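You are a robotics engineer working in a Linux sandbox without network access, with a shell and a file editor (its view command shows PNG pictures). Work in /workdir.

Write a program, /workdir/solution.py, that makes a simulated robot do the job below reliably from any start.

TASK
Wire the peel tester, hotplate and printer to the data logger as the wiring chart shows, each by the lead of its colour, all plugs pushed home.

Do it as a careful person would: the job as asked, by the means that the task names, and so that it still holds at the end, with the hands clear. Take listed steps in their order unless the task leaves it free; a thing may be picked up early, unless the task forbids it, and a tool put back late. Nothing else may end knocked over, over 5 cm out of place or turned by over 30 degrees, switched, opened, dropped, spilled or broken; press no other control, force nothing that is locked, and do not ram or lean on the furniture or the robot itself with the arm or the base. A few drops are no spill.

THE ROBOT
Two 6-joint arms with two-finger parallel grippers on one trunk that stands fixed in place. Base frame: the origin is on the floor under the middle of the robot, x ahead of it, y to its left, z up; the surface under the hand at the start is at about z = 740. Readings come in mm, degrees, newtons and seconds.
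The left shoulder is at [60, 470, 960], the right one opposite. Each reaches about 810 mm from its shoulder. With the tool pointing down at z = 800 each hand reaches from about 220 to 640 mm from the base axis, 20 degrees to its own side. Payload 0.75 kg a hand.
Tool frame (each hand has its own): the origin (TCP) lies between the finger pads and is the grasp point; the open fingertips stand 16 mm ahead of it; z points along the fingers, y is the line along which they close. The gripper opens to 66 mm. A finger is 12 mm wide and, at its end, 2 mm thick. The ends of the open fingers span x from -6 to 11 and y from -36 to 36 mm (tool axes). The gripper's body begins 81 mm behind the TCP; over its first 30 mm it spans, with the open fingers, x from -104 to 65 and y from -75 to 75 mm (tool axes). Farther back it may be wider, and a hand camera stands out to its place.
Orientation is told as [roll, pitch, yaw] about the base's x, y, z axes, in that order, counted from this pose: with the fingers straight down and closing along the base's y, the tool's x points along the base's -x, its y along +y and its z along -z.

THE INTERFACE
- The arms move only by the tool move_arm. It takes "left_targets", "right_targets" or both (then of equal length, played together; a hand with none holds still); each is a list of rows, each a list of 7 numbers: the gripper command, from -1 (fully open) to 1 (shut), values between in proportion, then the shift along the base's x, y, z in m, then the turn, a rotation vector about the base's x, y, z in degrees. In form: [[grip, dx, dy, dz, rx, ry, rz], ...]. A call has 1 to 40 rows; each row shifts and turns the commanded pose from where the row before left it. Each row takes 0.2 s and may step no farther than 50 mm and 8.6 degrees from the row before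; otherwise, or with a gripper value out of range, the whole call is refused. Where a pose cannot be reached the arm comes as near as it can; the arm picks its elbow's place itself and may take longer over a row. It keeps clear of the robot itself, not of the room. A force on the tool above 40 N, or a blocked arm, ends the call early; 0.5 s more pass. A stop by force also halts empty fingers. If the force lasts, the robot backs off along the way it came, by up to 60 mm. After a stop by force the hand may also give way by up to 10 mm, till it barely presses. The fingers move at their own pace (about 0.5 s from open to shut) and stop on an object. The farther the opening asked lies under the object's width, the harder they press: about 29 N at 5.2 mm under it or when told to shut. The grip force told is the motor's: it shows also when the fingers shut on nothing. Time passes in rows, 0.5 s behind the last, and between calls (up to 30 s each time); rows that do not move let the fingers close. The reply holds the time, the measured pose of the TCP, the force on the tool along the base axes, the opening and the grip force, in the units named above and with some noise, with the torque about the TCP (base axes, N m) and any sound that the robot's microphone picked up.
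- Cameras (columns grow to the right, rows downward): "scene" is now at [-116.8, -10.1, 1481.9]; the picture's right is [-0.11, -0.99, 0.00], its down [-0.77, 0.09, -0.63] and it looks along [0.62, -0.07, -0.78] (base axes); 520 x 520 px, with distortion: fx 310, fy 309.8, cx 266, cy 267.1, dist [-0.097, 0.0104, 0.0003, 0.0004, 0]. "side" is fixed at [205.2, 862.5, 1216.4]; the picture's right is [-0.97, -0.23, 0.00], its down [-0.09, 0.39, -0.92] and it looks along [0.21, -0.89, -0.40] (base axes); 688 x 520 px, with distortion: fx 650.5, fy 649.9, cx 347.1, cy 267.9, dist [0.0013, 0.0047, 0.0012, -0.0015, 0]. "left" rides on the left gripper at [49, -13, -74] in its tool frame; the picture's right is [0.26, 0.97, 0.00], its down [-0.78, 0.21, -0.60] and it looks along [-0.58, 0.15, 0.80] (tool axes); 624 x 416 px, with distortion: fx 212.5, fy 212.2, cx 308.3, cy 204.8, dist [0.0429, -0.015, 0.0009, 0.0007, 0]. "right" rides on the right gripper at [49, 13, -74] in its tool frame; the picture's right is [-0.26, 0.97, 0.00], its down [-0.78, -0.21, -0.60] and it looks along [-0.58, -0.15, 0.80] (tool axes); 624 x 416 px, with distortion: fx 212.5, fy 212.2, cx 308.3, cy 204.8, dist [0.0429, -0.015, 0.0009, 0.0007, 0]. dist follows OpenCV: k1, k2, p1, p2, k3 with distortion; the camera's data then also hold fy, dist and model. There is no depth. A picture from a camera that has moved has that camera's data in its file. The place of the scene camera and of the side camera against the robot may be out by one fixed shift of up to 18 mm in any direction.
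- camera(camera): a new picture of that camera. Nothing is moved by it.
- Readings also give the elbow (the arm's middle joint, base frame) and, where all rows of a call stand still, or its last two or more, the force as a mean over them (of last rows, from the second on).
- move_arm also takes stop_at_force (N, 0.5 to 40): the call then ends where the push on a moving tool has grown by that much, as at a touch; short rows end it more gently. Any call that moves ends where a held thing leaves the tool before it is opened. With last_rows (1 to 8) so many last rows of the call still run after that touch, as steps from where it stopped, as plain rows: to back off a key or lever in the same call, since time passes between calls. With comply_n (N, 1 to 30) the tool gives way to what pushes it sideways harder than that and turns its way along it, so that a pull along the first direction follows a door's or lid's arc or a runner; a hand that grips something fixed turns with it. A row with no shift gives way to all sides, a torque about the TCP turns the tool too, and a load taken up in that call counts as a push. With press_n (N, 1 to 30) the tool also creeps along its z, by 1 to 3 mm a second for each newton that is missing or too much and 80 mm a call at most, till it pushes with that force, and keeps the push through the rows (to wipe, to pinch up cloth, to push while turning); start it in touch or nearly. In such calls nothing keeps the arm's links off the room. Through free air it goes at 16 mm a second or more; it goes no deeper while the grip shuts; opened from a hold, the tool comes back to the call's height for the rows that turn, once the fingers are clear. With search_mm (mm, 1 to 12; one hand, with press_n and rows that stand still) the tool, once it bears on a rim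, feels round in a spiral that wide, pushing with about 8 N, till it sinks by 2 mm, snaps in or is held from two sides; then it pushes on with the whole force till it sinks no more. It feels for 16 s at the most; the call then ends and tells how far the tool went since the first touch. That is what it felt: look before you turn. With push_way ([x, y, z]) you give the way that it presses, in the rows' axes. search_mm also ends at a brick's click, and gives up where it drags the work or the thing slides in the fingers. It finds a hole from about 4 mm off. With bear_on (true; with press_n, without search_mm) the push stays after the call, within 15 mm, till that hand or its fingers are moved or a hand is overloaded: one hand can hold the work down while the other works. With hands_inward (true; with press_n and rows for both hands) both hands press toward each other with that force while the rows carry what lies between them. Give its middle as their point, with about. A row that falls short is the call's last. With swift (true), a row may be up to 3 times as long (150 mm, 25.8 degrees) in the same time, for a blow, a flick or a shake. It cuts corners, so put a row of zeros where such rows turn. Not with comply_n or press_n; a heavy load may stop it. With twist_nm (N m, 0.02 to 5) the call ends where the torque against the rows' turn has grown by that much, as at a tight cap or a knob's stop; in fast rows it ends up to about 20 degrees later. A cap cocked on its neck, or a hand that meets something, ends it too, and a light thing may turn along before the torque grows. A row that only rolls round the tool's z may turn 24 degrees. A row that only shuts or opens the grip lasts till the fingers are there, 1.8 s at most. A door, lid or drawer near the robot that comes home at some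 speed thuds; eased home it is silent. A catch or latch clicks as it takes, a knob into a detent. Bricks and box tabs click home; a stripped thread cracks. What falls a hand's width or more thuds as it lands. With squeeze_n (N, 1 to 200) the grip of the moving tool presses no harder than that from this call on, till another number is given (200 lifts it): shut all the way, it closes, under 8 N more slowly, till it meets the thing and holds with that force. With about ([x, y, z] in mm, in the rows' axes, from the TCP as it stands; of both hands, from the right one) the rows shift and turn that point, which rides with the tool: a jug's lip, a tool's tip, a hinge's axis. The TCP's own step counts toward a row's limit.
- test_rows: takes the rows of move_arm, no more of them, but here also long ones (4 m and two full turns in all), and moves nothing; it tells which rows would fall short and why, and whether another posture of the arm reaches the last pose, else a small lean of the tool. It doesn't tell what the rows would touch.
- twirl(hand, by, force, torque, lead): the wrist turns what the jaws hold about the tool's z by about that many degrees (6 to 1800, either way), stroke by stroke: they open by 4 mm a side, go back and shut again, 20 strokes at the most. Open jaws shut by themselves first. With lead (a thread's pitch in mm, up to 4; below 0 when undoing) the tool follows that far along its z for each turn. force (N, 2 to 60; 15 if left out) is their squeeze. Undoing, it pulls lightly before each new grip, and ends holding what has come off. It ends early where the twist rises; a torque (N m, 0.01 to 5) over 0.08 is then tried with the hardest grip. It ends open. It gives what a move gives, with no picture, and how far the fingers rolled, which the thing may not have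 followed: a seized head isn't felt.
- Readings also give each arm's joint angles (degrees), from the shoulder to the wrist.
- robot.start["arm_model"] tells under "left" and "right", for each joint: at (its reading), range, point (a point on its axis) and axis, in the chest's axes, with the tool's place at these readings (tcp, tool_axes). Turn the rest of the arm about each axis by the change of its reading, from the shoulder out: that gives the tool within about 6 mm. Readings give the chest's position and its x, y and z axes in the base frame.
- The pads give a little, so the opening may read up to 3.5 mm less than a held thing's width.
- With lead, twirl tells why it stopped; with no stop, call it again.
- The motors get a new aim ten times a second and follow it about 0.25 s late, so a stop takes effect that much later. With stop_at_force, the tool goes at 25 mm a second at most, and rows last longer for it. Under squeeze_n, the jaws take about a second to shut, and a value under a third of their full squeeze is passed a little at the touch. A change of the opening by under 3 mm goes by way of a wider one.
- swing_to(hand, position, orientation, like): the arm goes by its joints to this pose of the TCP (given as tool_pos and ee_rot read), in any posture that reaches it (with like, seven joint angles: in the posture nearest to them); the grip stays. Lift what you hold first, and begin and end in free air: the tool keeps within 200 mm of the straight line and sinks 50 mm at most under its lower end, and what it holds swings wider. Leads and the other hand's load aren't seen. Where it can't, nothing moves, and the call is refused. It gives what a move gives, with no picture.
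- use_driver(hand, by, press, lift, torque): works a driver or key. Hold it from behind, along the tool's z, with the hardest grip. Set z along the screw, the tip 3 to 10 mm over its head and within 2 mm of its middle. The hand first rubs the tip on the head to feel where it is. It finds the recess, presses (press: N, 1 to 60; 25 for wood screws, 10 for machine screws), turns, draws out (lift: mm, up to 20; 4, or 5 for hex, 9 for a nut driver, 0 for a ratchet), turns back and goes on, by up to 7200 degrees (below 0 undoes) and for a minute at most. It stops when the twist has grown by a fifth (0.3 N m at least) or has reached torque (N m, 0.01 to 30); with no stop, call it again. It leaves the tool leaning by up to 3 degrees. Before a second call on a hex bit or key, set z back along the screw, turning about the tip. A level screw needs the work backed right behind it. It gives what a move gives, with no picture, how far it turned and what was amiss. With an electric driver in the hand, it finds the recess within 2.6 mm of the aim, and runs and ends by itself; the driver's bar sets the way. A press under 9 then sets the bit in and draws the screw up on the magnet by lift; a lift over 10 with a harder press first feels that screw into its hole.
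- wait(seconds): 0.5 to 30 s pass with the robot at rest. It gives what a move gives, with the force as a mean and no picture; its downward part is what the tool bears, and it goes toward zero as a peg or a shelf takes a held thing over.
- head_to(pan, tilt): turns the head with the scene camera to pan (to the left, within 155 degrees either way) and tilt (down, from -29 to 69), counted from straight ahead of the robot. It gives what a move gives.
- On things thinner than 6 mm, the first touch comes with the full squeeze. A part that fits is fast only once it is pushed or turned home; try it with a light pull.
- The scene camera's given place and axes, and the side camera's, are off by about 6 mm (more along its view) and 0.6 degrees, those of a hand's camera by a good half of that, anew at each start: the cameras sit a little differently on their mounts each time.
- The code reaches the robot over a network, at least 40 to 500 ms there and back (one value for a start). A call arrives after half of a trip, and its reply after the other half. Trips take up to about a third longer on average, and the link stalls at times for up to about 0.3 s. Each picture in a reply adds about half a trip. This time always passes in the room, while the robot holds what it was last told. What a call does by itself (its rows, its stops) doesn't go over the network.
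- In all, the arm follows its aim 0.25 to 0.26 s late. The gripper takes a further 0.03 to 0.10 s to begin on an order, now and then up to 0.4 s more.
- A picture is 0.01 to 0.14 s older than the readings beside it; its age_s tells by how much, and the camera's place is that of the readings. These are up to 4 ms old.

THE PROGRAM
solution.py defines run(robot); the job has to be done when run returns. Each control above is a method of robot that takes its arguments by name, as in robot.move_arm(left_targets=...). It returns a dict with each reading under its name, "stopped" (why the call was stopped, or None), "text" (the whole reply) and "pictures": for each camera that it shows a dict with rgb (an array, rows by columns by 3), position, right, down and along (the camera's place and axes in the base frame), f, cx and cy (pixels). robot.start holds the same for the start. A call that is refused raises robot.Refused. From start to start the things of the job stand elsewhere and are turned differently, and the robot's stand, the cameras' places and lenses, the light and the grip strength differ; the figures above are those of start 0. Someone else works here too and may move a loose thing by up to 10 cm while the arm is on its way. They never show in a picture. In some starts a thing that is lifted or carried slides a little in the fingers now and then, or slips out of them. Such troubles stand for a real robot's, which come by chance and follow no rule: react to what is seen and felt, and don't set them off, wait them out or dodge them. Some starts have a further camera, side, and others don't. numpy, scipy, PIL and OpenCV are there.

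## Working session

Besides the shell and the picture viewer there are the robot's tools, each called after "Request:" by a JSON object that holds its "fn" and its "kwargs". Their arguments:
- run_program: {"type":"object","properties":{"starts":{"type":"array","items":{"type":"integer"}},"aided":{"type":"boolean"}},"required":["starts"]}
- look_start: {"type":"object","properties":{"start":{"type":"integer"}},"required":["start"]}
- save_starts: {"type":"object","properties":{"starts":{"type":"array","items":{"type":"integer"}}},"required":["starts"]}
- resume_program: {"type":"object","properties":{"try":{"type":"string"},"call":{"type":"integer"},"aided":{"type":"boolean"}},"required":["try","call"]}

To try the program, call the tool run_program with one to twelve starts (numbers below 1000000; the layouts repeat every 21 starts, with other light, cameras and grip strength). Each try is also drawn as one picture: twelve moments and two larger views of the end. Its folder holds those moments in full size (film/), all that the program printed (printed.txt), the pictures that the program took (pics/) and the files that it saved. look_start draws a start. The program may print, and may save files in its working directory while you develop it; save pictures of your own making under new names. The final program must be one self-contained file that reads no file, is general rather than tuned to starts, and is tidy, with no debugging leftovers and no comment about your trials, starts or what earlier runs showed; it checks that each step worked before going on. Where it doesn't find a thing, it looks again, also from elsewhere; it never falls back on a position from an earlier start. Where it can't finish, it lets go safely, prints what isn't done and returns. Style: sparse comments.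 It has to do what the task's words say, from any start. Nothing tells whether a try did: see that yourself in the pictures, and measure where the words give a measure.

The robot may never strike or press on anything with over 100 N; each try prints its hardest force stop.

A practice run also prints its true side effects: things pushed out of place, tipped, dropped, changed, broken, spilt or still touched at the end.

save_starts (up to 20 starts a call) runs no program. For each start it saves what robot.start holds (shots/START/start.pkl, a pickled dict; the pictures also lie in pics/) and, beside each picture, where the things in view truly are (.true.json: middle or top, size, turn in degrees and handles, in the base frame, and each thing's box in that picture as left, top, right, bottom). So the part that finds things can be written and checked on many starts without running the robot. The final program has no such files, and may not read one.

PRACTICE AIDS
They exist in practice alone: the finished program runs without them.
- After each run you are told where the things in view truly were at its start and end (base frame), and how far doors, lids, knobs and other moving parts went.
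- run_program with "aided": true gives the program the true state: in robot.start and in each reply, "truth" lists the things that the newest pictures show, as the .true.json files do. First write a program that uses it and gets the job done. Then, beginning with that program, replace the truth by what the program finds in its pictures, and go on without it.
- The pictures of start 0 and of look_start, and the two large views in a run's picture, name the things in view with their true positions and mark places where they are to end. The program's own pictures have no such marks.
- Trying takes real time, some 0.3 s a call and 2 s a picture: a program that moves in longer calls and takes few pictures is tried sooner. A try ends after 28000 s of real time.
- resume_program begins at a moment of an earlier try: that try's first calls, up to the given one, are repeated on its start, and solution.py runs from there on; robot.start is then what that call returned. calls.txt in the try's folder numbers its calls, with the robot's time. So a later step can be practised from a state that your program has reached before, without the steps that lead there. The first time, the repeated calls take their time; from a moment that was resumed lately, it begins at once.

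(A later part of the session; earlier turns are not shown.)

View /workdir/v/a.png

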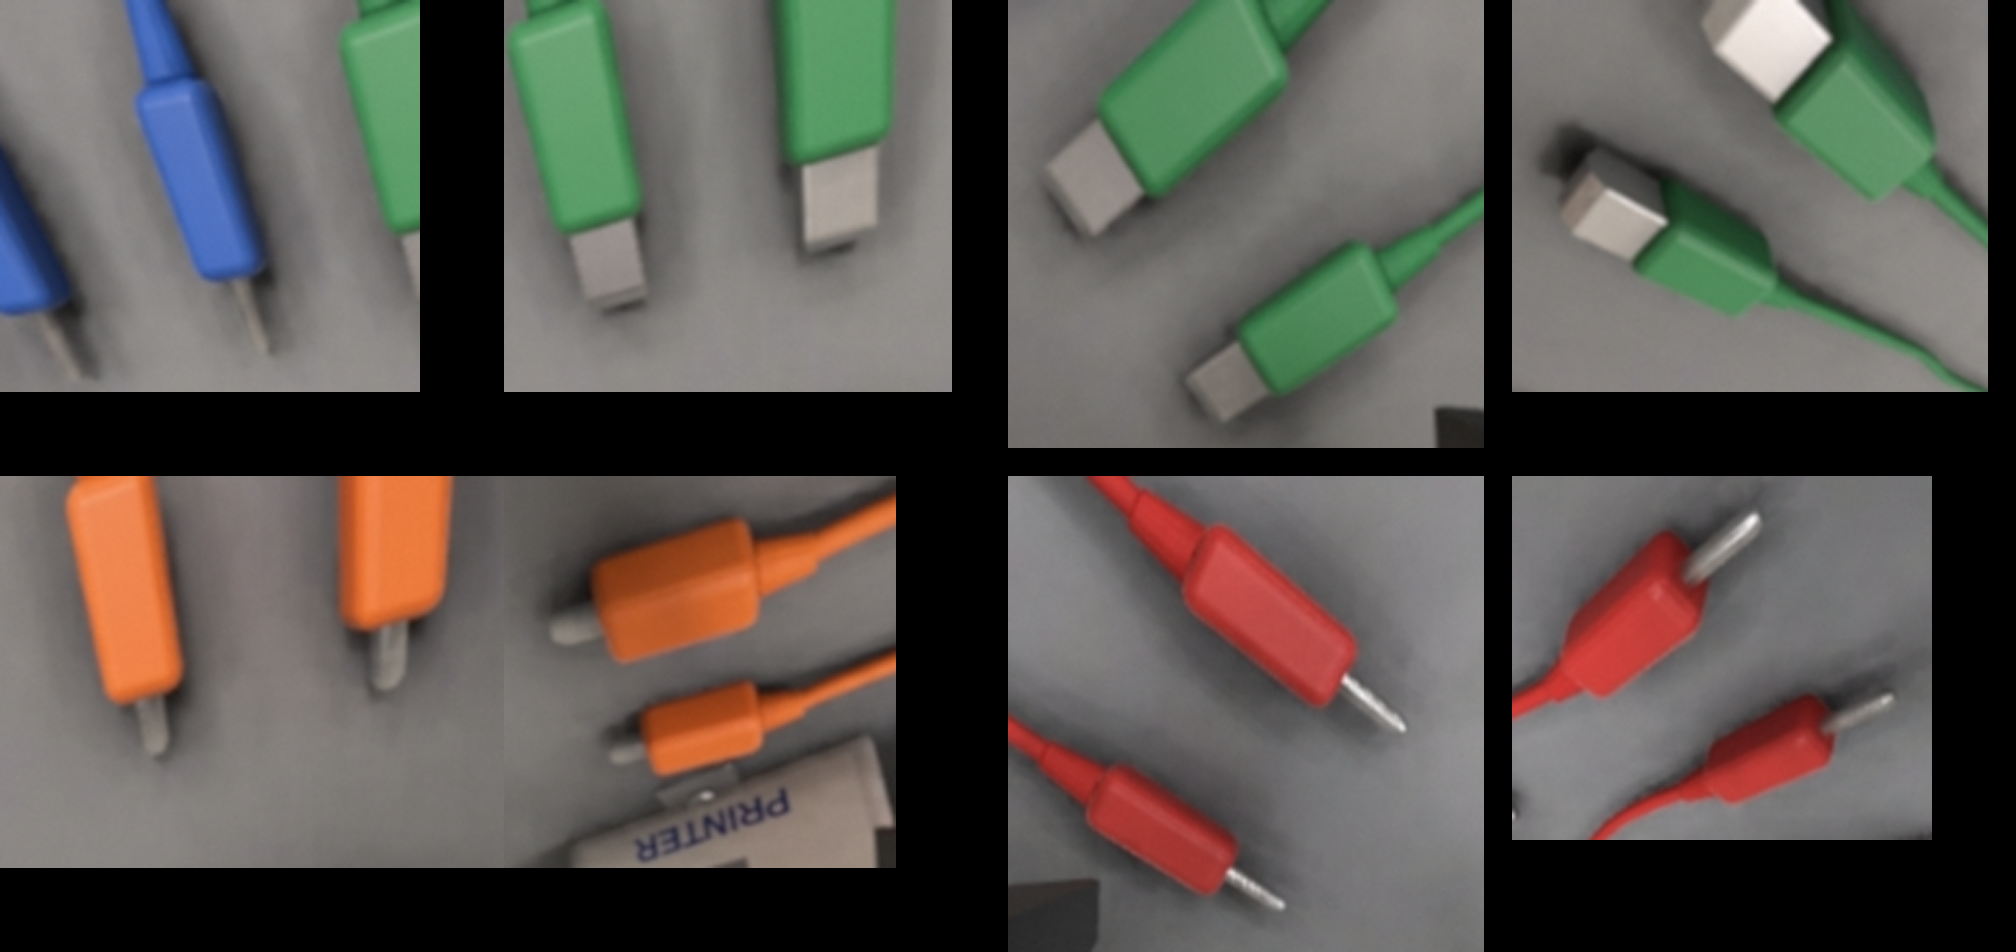

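```bash
cd /workdir && ls && wc -l src/* && cat src/p1_geom.py && cat build.py dev.py src/dev_rec.py lib0.py
```

```text
base.py
bp.py
bp2.py
bp3.py
bp4.py
bp5.py
build.py
bx.py
cal1.py
calib0.pkl
calib21.pkl
cam.py
dev.py
e1.py
e2.py
e3.py
e4.py
ex1.py
ex2.py
ex3.py
exl.py
fg1.py
fg2.py
fr1.py
fr2.py
fr3.py
fr4.py
init.pkl
kin.py
lib0.py
panels0.pkl
panels1.pkl
pics
runs
shots
socks.pkl
solution.py
src
st1.py
start0
t1.py
t2.py
v
   56 src/dev_rec.py
  158 src/p1_geom.py
  191 src/p2_panel.py
  233 src/p3_arm.py
   91 src/p5_rig.py
  729 total
"""Wires the peel tester, hotplate and printer to the data logger. Units: mm and degrees."""
import functools
import itertools

import cv2
import numpy as np
from scipy.optimize import linear_sum_assignment
from scipy.spatial.transform import Rotation

HANDS = ('left', 'right')
SIDE = {'left': 1, 'right': -1}
TABLE = 740.
UP = np.array([0., 0., 1.])
TOOL_DOWN = np.diag([-1., 1., -1.])
norm = np.linalg.norm


# ---------------------------------------------------------------- geometry

def turn(vector):
    return cv2.Rodrigues(np.radians(np.asarray(vector, float)))[0]


def turn_of(R):
    return np.degrees(Rotation.from_matrix(R).as_rotvec())


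def wrap(angle):
    return (angle + 180) % 360 - 180


def heading(v):
    return np.degrees(np.arctan2(v[1], v[0]))


def skew(v):
    return np.array([[0, -v[2], v[1]], [v[2], 0, -v[0]], [-v[1], v[0], 0]])


class Pose:
    def __init__(self, p=(0, 0, 0), R=None):
        self.p = np.array(p, float)
        self.R = np.eye(3) if R is None else R

    def __matmul__(self, other):
        if isinstance(other, Pose):
            return Pose(self.p + self.R @ other.p, self.R @ other.R)
        return np.asarray(other, float) @ self.R.T + self.p

    def inv(self):
        return Pose(-self.R.T @ self.p, self.R.T)

    def shifted(self, d):
        return Pose(self.p + d, self.R)

    def nudged(self, x):
        """The pose after a shift and a turn, both in its own axes."""
        return self @ Pose(x[:3], turn(x[3:]))

    def nudge_to(self, other):
        d = self.inv() @ other
        return np.r_[d.p, turn_of(d.R)]

    def toward(self, other, t):
        return self.nudged(t * self.nudge_to(other))


def level(p, yaw):
    return Pose(p, turn([0, 0, yaw]))


def tool_pose(p, yaw=0., tilt=0., lean=0.):
    """Fingers down and ahead by tilt, the wrist to the left by lean; the hand's camera looks along yaw."""
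    return Pose(p, turn([0, 0, yaw]) @ turn([-lean, 0, 0]) @ turn([0, -tilt, 0]) @ TOOL_DOWN)


class View:
    """A picture with its lens and place."""

    def __init__(self, pic):
        self.rgb = np.asarray(pic['rgb'])[..., :3].astype(np.float32)
        axes = np.array([pic['right'], pic['down'], pic['along']], float).T
        self.pose = Pose(pic['position'], Rotation.from_matrix(axes).as_matrix())
        self.f = np.array([pic['f'], pic.get('fy', pic['f'])], float)
        self.centre = np.array([pic['cx'], pic['cy']], float)
        self.dist = np.array(pic.get('dist', np.zeros(5)), float)
        self.free = np.ones(self.rgb.shape[:2], np.float32)

    def pixels(self, c):
        z = np.maximum(c[..., 2], 1e-2)
        x, y = c[..., 0] / z, c[..., 1] / z
        r2 = np.minimum(x * x + y * y, 3.5)
        k1, k2, p1, p2, k3 = self.dist[:5]
        g = 1 + r2 * (k1 + r2 * (k2 + r2 * k3))
        bent = np.stack([x * g + 2 * p1 * x * y + p2 * (r2 + 2 * x * x),
                         y * g + 2 * p2 * x * y + p1 * (r2 + 2 * y * y)], -1)
        return np.where(c[..., 2:] > 1, np.clip(bent * self.f + self.centre, -3e3, 3e3), -3e3)

    def project(self, points):
        return self.pixels(self.pose.inv() @ points)

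    def slopes(self, c):
        """Pixel change per mm, for points given in the camera's axes."""
        return np.stack([self.pixels(c + d) - self.pixels(c - d) for d in 0.5 * np.eye(3)], -1)

    def at(self, uv, image=None):
        uv = np.asarray(uv, np.float32)
        flat = uv.reshape(-1, uv.shape[-2], 2)
        image = self.rgb if image is None else image
        out = cv2.remap(image, flat[..., 0], flat[..., 1], cv2.INTER_LINEAR)
        return out.reshape(uv.shape[:-1] + image.shape[2:])


def motion_slopes(points):
    """Change of points per unit of a nudge of the frame that they are fixed in."""
    spin = np.radians(np.cross(np.eye(3), points[:, None])).transpose(0, 2, 1)
    return np.concatenate([np.broadcast_to(np.eye(3), spin.shape), spin], 2)


class Chain:
    """Kinematics of one arm."""

    def __init__(self, start, hand):
        model = start['arm_model'][hand]
        self.used = [i for i, a in enumerate(model['axis']) if norm(a) > 0.5]
        chest = Pose(start['chest position'], np.array(start['chest axes'], float).T)
        self.q0 = np.array(model['at'], float)[self.used]
        self.limits = np.array(model['range'], float)[self.used]
        self.points = chest @ np.array(model['point'])[self.used]
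        axes = np.array(model['axis'])[self.used] @ chest.R.T
        self.axes = axes / norm(axes, axis=1)[:, None]
        self.tool = chest @ Pose(model['tcp'], Rotation.from_matrix(np.array(model['tool_axes']).T).as_matrix())

    def forward(self, q):
        """The tool's pose and its slopes against the joints, in base axes."""
        R, t, axes, points = np.eye(3), np.zeros(3), [], []
        for a, p, d in zip(self.axes, self.points, q - self.q0):
            axes.append(R @ a)
            points.append(R @ p + t)
            Q = turn(a * d)
            t, R = t + R @ (p - Q @ p), R @ Q
        tool = Pose(t, R) @ self.tool
        axes = np.array(axes)
        return tool, np.vstack([np.radians(np.cross(axes, tool.p - np.array(points))).T, axes.T])

    def inverse(self, goal, q):
        """The joints near q that reach goal, and by how much they miss it."""
        q = np.array(q, float)
        for _ in range(25):
            tool, J = self.forward(q)
            miss = np.r_[goal.p - tool.p, 3 * np.degrees(cv2.Rodrigues(goal.R @ tool.R.T)[0].ravel())]
            if norm(miss) < 0.03:
                break
            J[3:] *= 3
            step = np.linalg.solve(J.T @ J + 2e-3 * np.eye(6), J.T @ miss)
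            q += step * min(1, 20 / np.abs(step).max())
        return q, norm(miss)

import sys,glob,re
parts=[open(f).read() for f in sorted(glob.glob('src/p*.py'))]
if sys.argv[1]=='final':
    txt=''.join(parts)
    txt=''.join(l for l in txt.splitlines(True) if not l.rstrip().endswith('#dbg'))
else:
    txt=''.join(parts)+open('src/dev_rec.py').read()+'\n'+open(sys.argv[1]).read()
    if len(sys.argv)>2: txt+="\nRESUME=(%r,%d)\n"%(sys.argv[2],int(sys.argv[3]))
    else: txt+="\nRESUME=None\n"
    txt+="def run(robot): harness(robot, main, RESUME)\n"
compile(txt,'solution.py','exec')
open('solution.py','w').write(txt)
print(len(txt.splitlines()),'lines')
import glob,os
os.environ['OMP_NUM_THREADS']='1'; os.environ['OPENBLAS_NUM_THREADS']='1'
from lib0 import *
for _f in sorted(glob.glob('src/p*.py'))+['src/dev_rec.py']: exec(compile(open(_f).read(),_f,'exec'))
class Run:
    def __init__(s,name):
        s.dir=sorted(glob.glob(f'runs/{name}*'))[0]; s.calls=pickle.load(open(s.dir+'/calls.pkl','rb'))
        s.cks=sorted(int(f.split('_')[-1][:-4]) for f in glob.glob(s.dir+'/ck_*.pkl')); s.first=min(s.calls)
    def pic(s,n):
        (c,p),=s.calls[n][2]['pictures'].items()
        fs=sorted((f for f in glob.glob(s.dir+'/pics/*.png') if '/000_' not in f),key=lambda f:int(os.path.basename(f).split('_')[0])); ps=s.pics(); f=fs[ps.index(n)+len(fs)-len(ps)]; assert c in f
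        return dict(p,rgb=np.array(Image.open(f))[...,:3])
    def pics(s,cam=None): return [n for n,c in s.calls.items() if c[0]=='camera' and (cam is None or c[1]['camera'] in cam)]
    def ck(s,n=None): return _loads(f'{s.dir}/ck_{s.cks[-1] if n is None else n}.pkl',s)
    def camera(s,camera): return {'pictures':{camera:s.pic(s.at)}}
    def view(s,n,rig):
        h=s.calls[n][1]['camera']
        if h not in HANDS: return View(s.pic(n))
        a=rig.arms[h]; m=[k for k in s.calls if k<n and h+'_tool_pos' in s.calls[k][2]]
        if m: a.read(s.calls[max(m)][2])
        s.at=n; a.robot=s; return a.look()

# ---- development harness
import pickle, sys, types, time, io, traceback
np.set_printoptions(precision=2, suppress=True, linewidth=220)
_log = []
_rec = None
def note(*a):
    _log.append('[%s] ' % (_rec.n if _rec else '') + ' '.join(('%.2f' % x if isinstance(x, float) else str(x)) for x in a).replace('  ', ' '))
    if _rec is None: print(_log[-1])
def _register():
    m = types.ModuleType('sol'); sys.modules['sol'] = m
    for k, v in list(globals().items()):
        if isinstance(v, type) and v.__module__ in (globals().get('__name__'), 'builtins', 'sol') and k[0].isupper():
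            try: v.__module__ = 'sol'; setattr(m, k, v)
            except TypeError: pass
class _P(pickle.Pickler):
    def persistent_id(s, o):
        if isinstance(o, Recorder): return 'robot'
        if isinstance(o, Panel): return 'panel:' + o.name
def _loads(path, robot):
    _register()
    class U(pickle.Unpickler):
        def persistent_load(s, i): return robot if i == 'robot' else Panel(i[6:])
    return U(open(path, 'rb')).load()
def checkpoint(state, tag=''):
    if _rec is None: return
    _register(); note('checkpoint', tag)
    with open('ck_%d.pkl' % _rec.n, 'wb') as f: _P(f).dump(state)
    _rec.dump()
class Recorder:
    def __init__(s, robot, n=0):
        global _rec
        _rec = s
        s._r = robot; s.calls = {}; s.start = robot.start; s.Refused = robot.Refused; s.n = n; s.truth = robot.start.get('truth'); s.t0 = time.time()
    def __getattr__(s, name):
        if name.startswith('_'): raise AttributeError(name)
        def call(**kw):
            s.n += 1; t = time.time()
            r = getattr(s._r, name)(**kw)
            e = {k: v for k, v in r.items() if k != 'pictures'}
            e['pictures'] = {c: {k: v for k, v in p.items() if k != 'rgb'} for c, p in (r.get('pictures') or {}).items()}
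            if r.get('truth') is not None: s.truth = r['truth']
            s.calls[s.n] = (name, kw, e, time.time() - t)
            return r
        return call
    def dump(s):
        pickle.dump(s.calls, open('calls.pkl', 'wb')); open('log.txt', 'w').write('\n'.join(_log) + '\n')
def harness(robot, main, resume=None):
    r = Recorder(robot, resume[1] if resume else 0)
    try:
        if resume: main(r, _loads('/workdir/runs/%s/ck_%d.pkl' % resume, r))
        else: main(r)
    except Exception:
        note(traceback.format_exc()); print(traceback.format_exc()[-700:])
    finally:
        note('wall', time.time() - r.t0, 'in calls', sum(c[3] for c in r.calls.values())); r.dump()
import pickle, json, numpy as np, cv2
from PIL import Image
def load(s): return pickle.load(open(f'shots/{s}/start.pkl','rb'))
def save(name, im): Image.fromarray(np.clip(im,0,255).astype(np.uint8)).save(name)
def up(im,k,interp=cv2.INTER_CUBIC): return cv2.resize(im,None,fx=k,fy=k,interpolation=interp)
def gam(im,g=0.6): return 255*(im/255.)**g
def tile(ims,n):
    h=max(i.shape[0] for i in ims); w=max(i.shape[1] for i in ims)
    m=(len(ims)+n-1)//n
    o=np.zeros((m*h,n*w,3),np.uint8)
    for k,i in enumerate(ims):
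        o[k//n*h:k//n*h+i.shape[0],k%n*w:k%n*w+i.shape[1]]=np.clip(i,0,255)
    return o
import glob
def rundir(n): return sorted(glob.glob(f'runs/{n:03d}_*'))[0]
def rlog(n): return pickle.load(open(rundir(n)+'/log.pkl','rb'))
def lab(im,t):
    im=np.ascontiguousarray(np.clip(im,0,255).astype(np.uint8)); cv2.putText(im,str(t),(5,20),0,0.6,(255,0,255),2); return im
```

```bash
cd /workdir && cat src/p2_panel.py
```

```text
# ---------------------------------------------------------------- front panels

# Stroke font, 28 units high: advance width and polylines of each letter.
FONT = {
    'A': (29.6, '4.5,2.5 13,25 16.5,25 25,2.5|8,9.5 22,9.5'),
    'B': (29.6, '6,2.5 6,25.5 19,25.5 23.5,23 23,18 19,14.5 6,14.5|19,15 24.5,11 25,5 19,2 6,2.5'),
    'C': (29.6, '25,22.5 20.5,25.5 13,26 7,23 4.5,14 7,5.5 13.5,2 20.5,2.5 25,6'),
    'D': (29.6, '5.5,2.5 5.5,25.5 16,25.5 22.5,22.5 25.5,14 22.5,5.5 16.5,2.5 5.5,2.5'),
    'E': (27.3, '22.5,26 5.5,25.5 5.5,2.5 23,2|5.5,14 21,14'),
    'G': (31.9, '25.5,22.5 21,25.5 14,26.5 7,23 4,14 7,5 14,2 21,2 26.5,5.5 27,11.5 20,12.5'),
    'H': (29.6, '6,2.5 6,25.5|24,2.5 24,25.5|6,14.5 24,14.5'),
    'I': (11.4, '5.5,2 5.5,26'),
    'L': (25.0, '6,25.5 5.5,2.5 21,2'),
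    'M': (34.1, '5.5,3 6,25.5 8,25.5 17,3.5 26.5,25 28,25.5 28.5,3'),
    'N': (29.6, '5.5,2.5 5.5,25.5 7.5,25 21.5,3 24,2.5 24.5,25.5'),
    'O': (31.9, '14,26 7,23 4,14 7.5,4.5 16,1.5 24.5,4.5 28,14 25,23 18,26 14,26'),
    'P': (27.3, '6,2.5 5.5,25.5 18,25.5 22.5,22.5 23,16 18.5,12.5 5.5,12'),
    'R': (29.6, '5.5,2.5 5.5,25 18.5,25.5 24,22.5 24,17 19.5,12.5 5.5,13|17,12.5 24,2.5'),
    'S': (27.3, '22.5,24 18,26 9,25.5 5,21.5 7,17 21.5,12.5 24,7 18.5,2 9.5,2.5 5,5'),
    'T': (25.0, '3.5,25.5 21.5,25.5|12.5,25.5 12.5,2.5'),
    'U': (29.6, '5,25.5 5.5,8 8,3.5 15,2 21.5,4 24,8.5 24,25.5'),
    'V': (27.3, '4,25.5 13,2.5 14.5,2.5 23.5,25.5'),
    '1': (22.8, '5.5,23 11,25 12.5,25.5 12.5,2.5|5.5,2.5 18.5,2.5'),
    '2': (22.8, '4.5,23 9,26 15,25.5 18,21.5 16.5,16.5 6.5,7.5 4,3 18,2.5'),
    '3': (22.8, '4.5,23.5 8.5,26 15,25.5 18,21.5 15,15 10.5,14.5|15,14 19,7.5 15.5,2.5 8.5,2 4,5'),
    ' ': (11.4, ''),
}
KERNING = {'AT': -3, 'TA': -3, 'AV': -3, 'A ': -2.3, 'L ': -0.7, ' T': -0.7}

# A panel's frame: origin in its middle at socket height, x into it, z up; u = -y runs to the right.
# Plate width, foot of the red stripe, height of the labels, the name's place and size, and
# for each socket its label, place, kind and letter size.
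LOGGER = 'DATA LOGGER'
PANELS = {
    'PEEL TESTER': (248, 25.2, 17.15, (-22.3, 7.65),
                    [('LOAD', -40, 'jack', 8.0), ('TRAVEL', 20, 'jack', 5.75), ('MOTOR', 80, 'barrel', 6.1)]),
    LOGGER: (258, 30, 21.25, (-21.65, 7.45),
             [('CH 1', -105, 'jack', 9.53), ('CH 2', -63, 'jack', 9.53), ('CH 3', -21, 'jack', 9.53),
              ('OUT 1', 21, 'barrel', 7.73), ('OUT 2', 63, 'barrel', 7.73), ('NET', 105, 'net', 9.76)]),
    'HOTPLATE': (128, 25.2, 17.15, (-22.3, 7.65), [('PROBE', -32, 'jack', 6.34), ('HEATER', 32, 'barrel', 5.58)]),
    'PRINTER': (88, 25.2, 17.15, (-22.3, 7.8), [('DATA', 0, 'net', 8.58)]),
}
SOCKETS = {label: (name, u, kind) for name, panel in PANELS.items() for label, u, kind, _ in panel[4]}
SOCKET_HEIGHT = 35.
FINE = 8


def write(image, text, x, y, size, shade):
    starts = np.cumsum([0] + [FONT[c][0] + KERNING.get(text[i:i + 2], 0) for i, c in enumerate(text)])
    k = size / 28
    for c, start in zip(text, starts - starts[-1] / 2):
        for stroke in filter(None, FONT[c][1].split('|')):
            p = np.array([point.split(',') for point in stroke.split()], float)
            line = np.c_[x + k * (p[:, 0] + start), y - k * (p[:, 1] - 14)]
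            cv2.polylines(image, [np.rint(16 * line).astype(np.int32)], False, shade,
                          max(1, round(5.5 * k - 1)), cv2.LINE_AA, 4)


def plane_grid(half_u, half_v, step, u0=0., v0=0.):
    nu, nv = round(half_u / step), round(half_v / step)
    u, v = np.meshgrid(u0 + step * np.arange(-nu, nu + 1), v0 - step * np.arange(-nv, nv + 1))
    return np.stack([np.zeros_like(u), -u, v], -1)


class Panel:
    def __init__(self, name):
        self.name = name
        self.width, stripe, label_v, (name_v, name_size), sockets = PANELS[name]
        grid = plane_grid(self.width / 2, 36, 1 / FINE)
        u, v = -grid[..., 1], grid[..., 2]
        self.origin = np.array([u.shape[1] - 1, u.shape[0] - 1]) / 2
        image = np.full(u.shape, 250, np.uint8)
        image[(v > stripe) & (v < stripe + 2.8)] = 75
        write(image, name, *self.spot(-0.2, name_v), FINE * name_size, 92)
        half = 0.43 * name_size * len(name)
        self.patches = [(x, name_v + 0.5, 8, 6) for x in np.linspace(6 - half, half - 6, 2 + int(half // 8))]
        for label, x, kind, size in sockets:
            write(image, label, *self.spot(x - 0.15, label_v), FINE * size, 60)
            if kind == 'net':
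                image[(abs(u - x) < 9.5) & (abs(v) < 9.5)] = 135
                image[(abs(u - x) < 6.3) & (abs(v) < 4.3)] = 30
            else:
                image[np.hypot(u - x, v) < 7] = 135
                image[np.hypot(u - x, v) < (2 if kind == 'jack' else 3)] = 20
            self.patches += [(x, 0, 11, 11), (x - 9, label_v, 9, 7), (x + 9, label_v, 9, 7)]
        self.image = image.astype(np.float32)
        self.blurred = {}

    def spot(self, u, v):
        return self.origin[0] + FINE * u, self.origin[1] - FINE * v

    def template(self, grid, blur):
        blur = round(blur * 4) / 4 or 0.25
        if blur not in self.blurred:
            self.blurred[blur] = cv2.GaussianBlur(self.image, (0, 0), blur * FINE)
        x, y = self.spot(-grid[..., 1], grid[..., 2])
        return cv2.remap(self.blurred[blur], x.astype(np.float32), y.astype(np.float32), cv2.INTER_LINEAR,
                         borderMode=cv2.BORDER_REPLICATE)


def correlate(image, free, template, share):
    """Normalised correlation over the free pixels, where these hold that share of the template's pattern."""
    t = template - template.mean()
    i = (image - (image * free).sum() / (free.sum() + 1)) * free
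    one = np.ones_like(t)
    n, st, stt, si, sii, sit = (cv2.matchTemplate(a.astype(np.float32), b, cv2.TM_CCORR) for a, b in
                                ((free, one), (free, t), (free, t * t), (i, one), (i * i, one), (i, t)))
    n = np.maximum(n, 1)
    var_t, var_i = np.maximum(stt - st * st / n, 0), np.maximum(sii - si * si / n, 0)
    score = (sit - st * si / n) / np.sqrt(var_t * (var_i + n) + 1e-6)
    return np.where(var_t > share * (t * t).sum(), score, -1), var_t / (t * t).sum()


def flatten(view, frame, grid):
    uv = view.project(frame @ grid)
    return view.at(uv).mean(-1), (view.at(uv, view.free) > 0.99).astype(np.float32)


def search_panel(view, panel, frame, reach_u, depths, rolls, yaws):
    """Looks for the panel around frame. Gives the score and the frame that fit best."""
    step = 1.5
    template = panel.template(plane_grid(panel.width / 2 - 2, 28, step), 1.75)
    template = template - cv2.GaussianBlur(template, (0, 0), 5)
    grid = plane_grid(panel.width / 2 + reach_u, 65, step)
    best = (-1, frame)
    for depth, roll, yaw in itertools.product(depths, rolls, yaws):
        guess = frame.nudged([depth, 0, 0, 0, 0, yaw]).nudged([0, 0, 0, roll, 0, 0])
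        image, free = flatten(view, guess, grid)
        image = cv2.GaussianBlur(np.log(image + 10) * free, (0, 0), 1) / (cv2.GaussianBlur(free, (0, 0), 1) + 1e-3)
        image -= cv2.GaussianBlur(image * free, (0, 0), 5) / (cv2.GaussianBlur(free, (0, 0), 5) + 1e-3)
        score, seen = correlate(100 * np.clip(image, -0.4, 0.25), free, template, 0.4)
        _, top, _, (x, y) = cv2.minMaxLoc(score * seen ** 0.3)
        if top > best[0]:
            best = (top, guess @ Pose(grid[y + template.shape[0] // 2, x + template.shape[1] // 2]))
    return best


def match_patches(view, panel, frame, reach, patches=None):
    """Points of the panel, and the pixels at which they show."""
    points, pixels = [], []
    for u, v, half_u, half_v in patches or panel.patches:
        c = view.pose.inv() @ (frame @ [0, -u, v])
        if not view.at(view.pixels(c[None]), np.ones_like(view.free))[0] > 0.99:
            continue
        grain = 1 / np.linalg.svd((view.slopes(c) @ view.pose.R.T @ frame.R)[:, 1:])[1]
        if grain[1] > 2.6:
            continue
        step = max(1 / 3, reach / 12)
        template = panel.template(plane_grid(half_u, half_v, step, u, v), max(0.4 * grain.sum(), step))
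        margin = round(reach / step)
        grid = plane_grid((round(half_u / step) + margin) * step, (round(half_v / step) + margin) * step, step, u, v)
        score, _ = correlate(*flatten(view, frame, grid), template, 0.45)
        _, top, _, (x, y) = cv2.minMaxLoc(score)
        around = score[max(y - 1, 0):y + 2, max(x - 1, 0):x + 2]
        if top < 0.8 or around.size < 9 or around.min() < 0:
            continue
        slope = np.array([around[1, 2] - around[1, 0], around[2, 1] - around[0, 1]]) / 2
        mixed = (around[0, 0] + around[2, 2] - around[0, 2] - around[2, 0]) / 4
        bend = np.array([[around[1, 0] + around[1, 2] - 2 * top, mixed], [mixed, around[0, 1] + around[2, 1] - 2 * top]])
        if np.linalg.eigvalsh(bend)[1] > -0.012 * step ** 2:
            continue
        du, dv = step * (np.array([x, y]) - margin - np.linalg.solve(bend, slope))
        points.append([0, -u, v])
        pixels.append(view.project(frame @ [0, -u - du, v - dv]))
    return np.array(points, float).reshape(-1, 3), np.array(pixels).reshape(-1, 2)


def fit_points(view, frame, points, pixels, spread):
    """Moves frame so that its points show at the pixels. Gives it, its information matrix and the inliers."""
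    guess, stiffness = frame, np.diag(1 / np.square(spread))
    for scale in (8, 4, 2, 1, 0.6, 0.6):
        to_camera = view.pose.inv() @ frame
        c = to_camera @ points
        miss = pixels - view.pixels(c)
        weight = 1 / (1 + (miss ** 2).sum(1) / scale ** 2) ** 2
        J = (view.slopes(c) @ to_camera.R @ motion_slopes(points)).reshape(-1, 6)
        JW = J.T * np.repeat(weight, 2) / 0.2 ** 2
        frame = frame.nudged(np.linalg.solve(JW @ J + stiffness, JW @ miss.ravel() + stiffness @ frame.nudge_to(guess)))
    return frame, JW @ J, weight > 0.25


def track_panel(view, panel, frame, reaches, spread):
    """The panel's frame as this view shows it, with its information matrix and the count of patches."""
    for reach in reaches:
        points, pixels = match_patches(view, panel, frame, reach)
        if len(points) == 0:
            return frame, None, 0
        frame, information, inliers = fit_points(view, frame, points, pixels, spread)
    return frame, information, int(inliers.sum())
```

```bash
cd /workdir && cat src/p3_arm.py
```

```text
# ---------------------------------------------------------------- arms

# Friction lets each joint rest this far behind its command, in degrees.
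PLAY = np.array([0.2, 0.75, 0.45, 0.16, 0.18, 0.16])
STIFFNESS = np.array([5., 5.2, 5.2, 1.5, 2.7, 1.5])  # N m per degree

# Convex parts of a finger in the tool's axes: x, y inside and outside of the shut finger, z.
FINGER = ([(8, 0.4, 2.8, 15.5), (-1, 0.4, 2.8, 15.5), (20, 5.7, 23, -37.5), (20, 6.8, 20, -59), (-24.7, 6.6, 20, -55.7)],
          [(23, 6.4, 25.3, -60), (28, 6.4, 25.3, -54), (28, 6.4, 25.3, -47), (23, 6.4, 25.3, -41), (16, 6.4, 25.3, -40)],
          [(21, 6.8, 25, -56), (20.4, 8, 25, -79), (-8.3, 7, 25, -65), (-24.7, 6.6, 20, -55.7)])

# Boxes, as spans in x, y and z: the gripper's body in the tool's axes, the instruments in their panels' axes.
GRIPPER = ((-32, 32, -75, 75, -111, -81), (30, 68, -35, 35, -111, -68), (-104, -32, -35, 35, -111, -85))
CASINGS = {'PEEL TESTER': ((0, 130, -125, 125, -35, 35), (10, 130, -123, 123, 35, 80)),
           LOGGER: ((0, 130, -133, 133, -35, 41), (125, 250, -200, 200, -35, 260)),
           'HOTPLATE': ((0, 130, -66, 66, -35, 35), (8, 130, -60, 60, 35, 56)),
           'PRINTER': ((0, 130, -46, 46, -35, 35), (18, 130, -38, 38, 35, 64))}


@functools.lru_cache
def hand_points(opening):
    t = np.linspace(0, 1, 7)[:, None, None, None]
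    parts = [finger_corners(part, side, opening) for part in FINGER for side in (1, -1)]
    parts += [np.array(list(itertools.product(b[:2], b[2:4], b[4:5])), float) for b in GRIPPER]
    return np.unique(np.concatenate([(p[:, None] * t + p * (1 - t)).reshape(-1, 3) for p in parts]).round(), axis=0)


def finger_corners(part, side, opening):
    return np.array([[x, side * (y + opening / 2), z] for x, *ys, z in part for y in ys])


def clearance(points, frames):
    """Least distance from the points to the instruments."""
    gap = np.inf
    for name, frame in frames.items():
        local = frame.inv() @ points
        for box in np.array(CASINGS[name]):
            gap = min(gap, np.maximum(box[::2] - local, local - box[1::2]).max(1).min())
    return gap


class Trouble(Exception):
    """A step did not work."""


class Arm:
    """One arm, moved by true poses: readings corrected by joint offsets, commands by the joints' play."""

    def __init__(self, robot, hand, frames):
        self.robot, self.hand, self.side, self.frames = robot, hand, SIDE[hand], frames
        self.chain = Chain(robot.start, hand)
        self.offsets, self.slack = np.zeros(6), np.zeros(6)
        self.asked_opening = 66.
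        self.read(robot.start)
        self.given_mount = self.chain.forward(self.q)[0].inv() @ View(robot.start['pictures'][hand]).pose
        self.mount = self.given_mount

    def read(self, reply):
        angles = Rotation.from_euler('xyz', reply[self.hand + '_ee_rot'], degrees=True)
        tool = Pose(reply[self.hand + '_tool_pos'], angles.as_matrix() @ TOOL_DOWN)
        self.q = self.chain.inverse(tool, np.array(reply[self.hand + '_joint angles'])[self.chain.used])[0]
        self.force = np.array(reply.get(self.hand + '_mean force', reply[self.hand + '_contact_force']), float)
        self.opening = reply[self.hand + '_opening']
        self.stopped = reply['stopped']

    @property
    def pose(self):
        return self.chain.forward(self.q + self.offsets)[0]

    def solve(self, goal, q):
        q, miss = self.chain.inverse(goal, q + self.offsets)
        q -= self.offsets
        inside = np.all((q > self.chain.limits[:, 0] + 3) & (q < self.chain.limits[:, 1] - 3))
        return q if miss < 0.5 and inside and q[2] > 25 else None

    def plan(self, goals, step=30., q=None, opening=None, margin=3.):
        """Joint angles along straight lines through the goals, or None."""
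        path = [self.q if q is None else q]
        start = self.chain.forward(path[0] + self.offsets)[0]
        hand = hand_points(round(max(self.opening, self.asked_opening) if opening is None else opening))
        margin = min(margin, clearance(start @ hand, self.frames) - 0.5)
        for goal in goals:
            spin = turn_of(goal.R @ start.R.T)
            count = int(max(norm(goal.p - start.p) / step, norm(spin) / 6)) + 1
            for t in np.arange(1, count + 1) / count:
                pose = Pose(start.p + t * (goal.p - start.p), turn(t * spin) @ start.R)
                q = self.solve(pose, path[-1])
                if q is None or np.abs(q - path[-1]).max() > 25 or clearance(pose @ hand, self.frames) < margin:
                    return None
                path.append(q)
            start = goal
        return path

    def send(self, commands, rest=1, **options):
        """Runs through these joint commands, of which the first is the present one."""
        grip = float(np.clip(1 - self.asked_opening / 33, -1, 1))
        poses = [self.chain.forward(q)[0] for q in commands]
        rows = []
        for a, b in zip(poses, poses[1:]):
            shift, spin = b.p - a.p, turn_of(b.R @ a.R.T)
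            count = int(max(norm(shift) / 49, norm(spin) / 8.4)) + 1
            rows += [[grip] + (np.r_[shift / 1000, spin] / count).tolist()] * count
        rows += [[grip] + [0.] * 6] * rest
        for first in range(0, len(rows), 40):
            reply = self.robot.move_arm(**{self.hand + '_targets': rows[first:first + 40]}, **options)
            self.read(reply)
            if self.stopped:
                break
        return reply

    def check(self):
        if self.stopped:
            self.slack = np.zeros(6)
            raise Trouble('the %s arm was stopped: %s' % (self.hand, self.stopped))

    def go(self, *goals, step=30., margin=3., **options):
        path = self.plan(goals, step, margin=margin)
        if path is None:
            raise Trouble('the %s arm cannot go there' % self.hand)
        commands, run = [self.q + self.slack], np.zeros(6)
        for a, b in zip(path, path[1:]):
            run = np.where((b - a) * run >= 0, run, 0) + b - a
            self.slack = self.slack + (PLAY * np.sign(run) - self.slack) * np.clip(np.abs(run) / 0.1 - 0.3, 0, 1)
            commands.append(b + self.slack)
        self.send(commands, **options)
        self.check()

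    def line_up(self, goal, way, back=8.):
        """Backs off and comes to goal along way with every joint sliding, which repeats exactly."""
        end = self.solve(goal, self.q)
        start = self.solve(goal.shifted(-back * way), self.q)
        if end is None or start is None:
            raise Trouble('the %s arm cannot go there' % self.hand)
        sense = np.where(end >= start, 1, -1)
        start = end - sense * np.maximum(np.abs(end - start), 0.25)
        commands = [self.q + self.slack, start - sense * PLAY]
        self.slack = sense * PLAY
        self.send(commands + [start + t * (end - start) + self.slack for t in (0.1, 0.5, 0.8, 1)])
        self.check()
        return goal.p - self.pose.p

    def glide(self, shift, force=(0, 0, 0), spin=(0, 0, 0), step=3., rest=1):
        """Shifts the command in a straight line, and adds what the soft joints need to push harder by force."""
        J = self.chain.forward(self.q)[1]
        change = np.r_[shift, spin] + J @ (np.degrees(J[:3].T @ force) / 1000 / STIFFNESS)
        count = int(norm(change[:3]) / step) + 1
        grip = float(np.clip(1 - self.asked_opening / 33, -1, 1))
        rows = [[grip] + (change / count / [1000, 1000, 1000, 1, 1, 1]).tolist()] * count + [[grip] + [0.] * 6] * rest
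        command = self.q + self.slack + np.linalg.solve(J, change)
        reply = self.robot.move_arm(**{self.hand + '_targets': rows})
        self.read(reply)
        self.slack = command - self.q
        self.check()
        return reply

    def open(self, opening, **options):
        self.asked_opening = opening
        self.send([self.q], rest=2, **options)

    def look(self):
        view = View(self.robot.camera(camera=self.hand)['pictures'][self.hand])
        view.q = self.chain.inverse(view.pose @ self.given_mount.inv(), self.q)[0]
        view.arm, view.opening = self, self.opening
        self.place(view)
        return view

    def place(self, view):
        view.tool = self.chain.forward(view.q + self.offsets)[0]
        view.pose = view.tool @ self.mount
        view.free = finger_mask(view, self.mount)


def finger_mask(view, mount):
    free = np.ones(view.rgb.shape[:2], np.uint8)
    for side, part in itertools.product((1, -1), FINGER):
        corners = finger_corners(part, side, view.opening)
        t = np.linspace(0, 1, 9)[:, None, None, None]
        uv = view.pixels(mount.inv() @ (corners[:, None] * t + corners * (1 - t)).reshape(-1, 3))
        cv2.fillConvexPoly(free, cv2.convexHull(uv[uv[:, 0] > -3e3].astype(np.int32)), 0)
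    return cv2.erode(free, np.ones((7, 7), np.uint8)).astype(np.float32)


def carried(point, frame):
    """Turns a shift and a turn about point, in base axes, into a nudge of frame."""
    A = np.kron(np.eye(2), frame.R.T)
    A[:3, 3:] = -frame.R.T @ np.radians(skew(frame.p - point))
    return A


class Calibration:
    """Joint offsets, camera mounts and panel places that best explain all views of the panels."""

    def __init__(self, arms, frames):
        self.arms, self.frames, self.sightings = list(arms), frames, []

    def add(self, view, name, frame, information):
        self.frames.setdefault(name, level(frame.p, heading(frame.R[:, 0])))
        self.sightings.append((view.arm, view.q, name, view.pose.inv() @ frame, information))

    def solve(self, rounds=4):
        names = list(self.frames)
        size = 12 * len(self.arms) + 4 * len(names)
        stiffness = 1 / np.square(([1.5] * 3 + [3.] * 3 + [3.] * 3 + [0.4] * 3) * len(self.arms)
                                  + [1e3, 1e3, 0.7, 1e2] * len(names))
        for _ in range(rounds):
            away = [np.r_[a.offsets, a.given_mount.nudge_to(a.mount)] for a in self.arms]
            away += [[0, 0, self.frames[n].p[2] - TABLE - SOCKET_HEIGHT, 0] for n in names]
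            H, g = np.diag(stiffness), -stiffness * np.concatenate(away)
            self.misfits = []
            for arm, q, name, seen, information in self.sightings:
                tool, slopes = arm.chain.forward(q + arm.offsets)
                camera, frame = tool @ arm.mount, self.frames[name]
                miss = (camera @ seen).nudge_to(frame)
                by_camera = carried(camera.p, frame)
                J = np.zeros((6, size))
                i, k = 12 * self.arms.index(arm), 12 * len(self.arms) + 4 * names.index(name)
                J[:, i:i + 6] = -carried(tool.p, frame) @ slopes
                J[:, i + 6:i + 12] = -by_camera @ np.kron(np.eye(2), camera.R)
                J[:, k:k + 4] = carried(frame.p, frame)[:, [0, 1, 2, 5]]
                noise = by_camera @ np.diag(np.square([0.3] * 3 + [0.12] * 3)) @ by_camera.T
                W = information @ np.linalg.inv(np.eye(6) + noise @ information)
                self.misfits.append(miss @ W @ miss)
                W = W / (1 + self.misfits[-1] / 15)
                H += J.T @ W @ J
                g -= J.T @ W @ miss
            step = np.linalg.solve(H, g)
            for i, arm in enumerate(self.arms):
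                arm.offsets = arm.offsets + step[12 * i:12 * i + 6]
                arm.mount = arm.mount.nudged(step[12 * i + 6:12 * i + 12])
            for name, d in zip(names, step[12 * len(self.arms):].reshape(-1, 4)):
                self.frames[name] = level(self.frames[name].p + d[:3], heading(self.frames[name].R[:, 0]) + d[3])
        self.spread = np.sqrt(np.diag(np.linalg.inv(H)))
```

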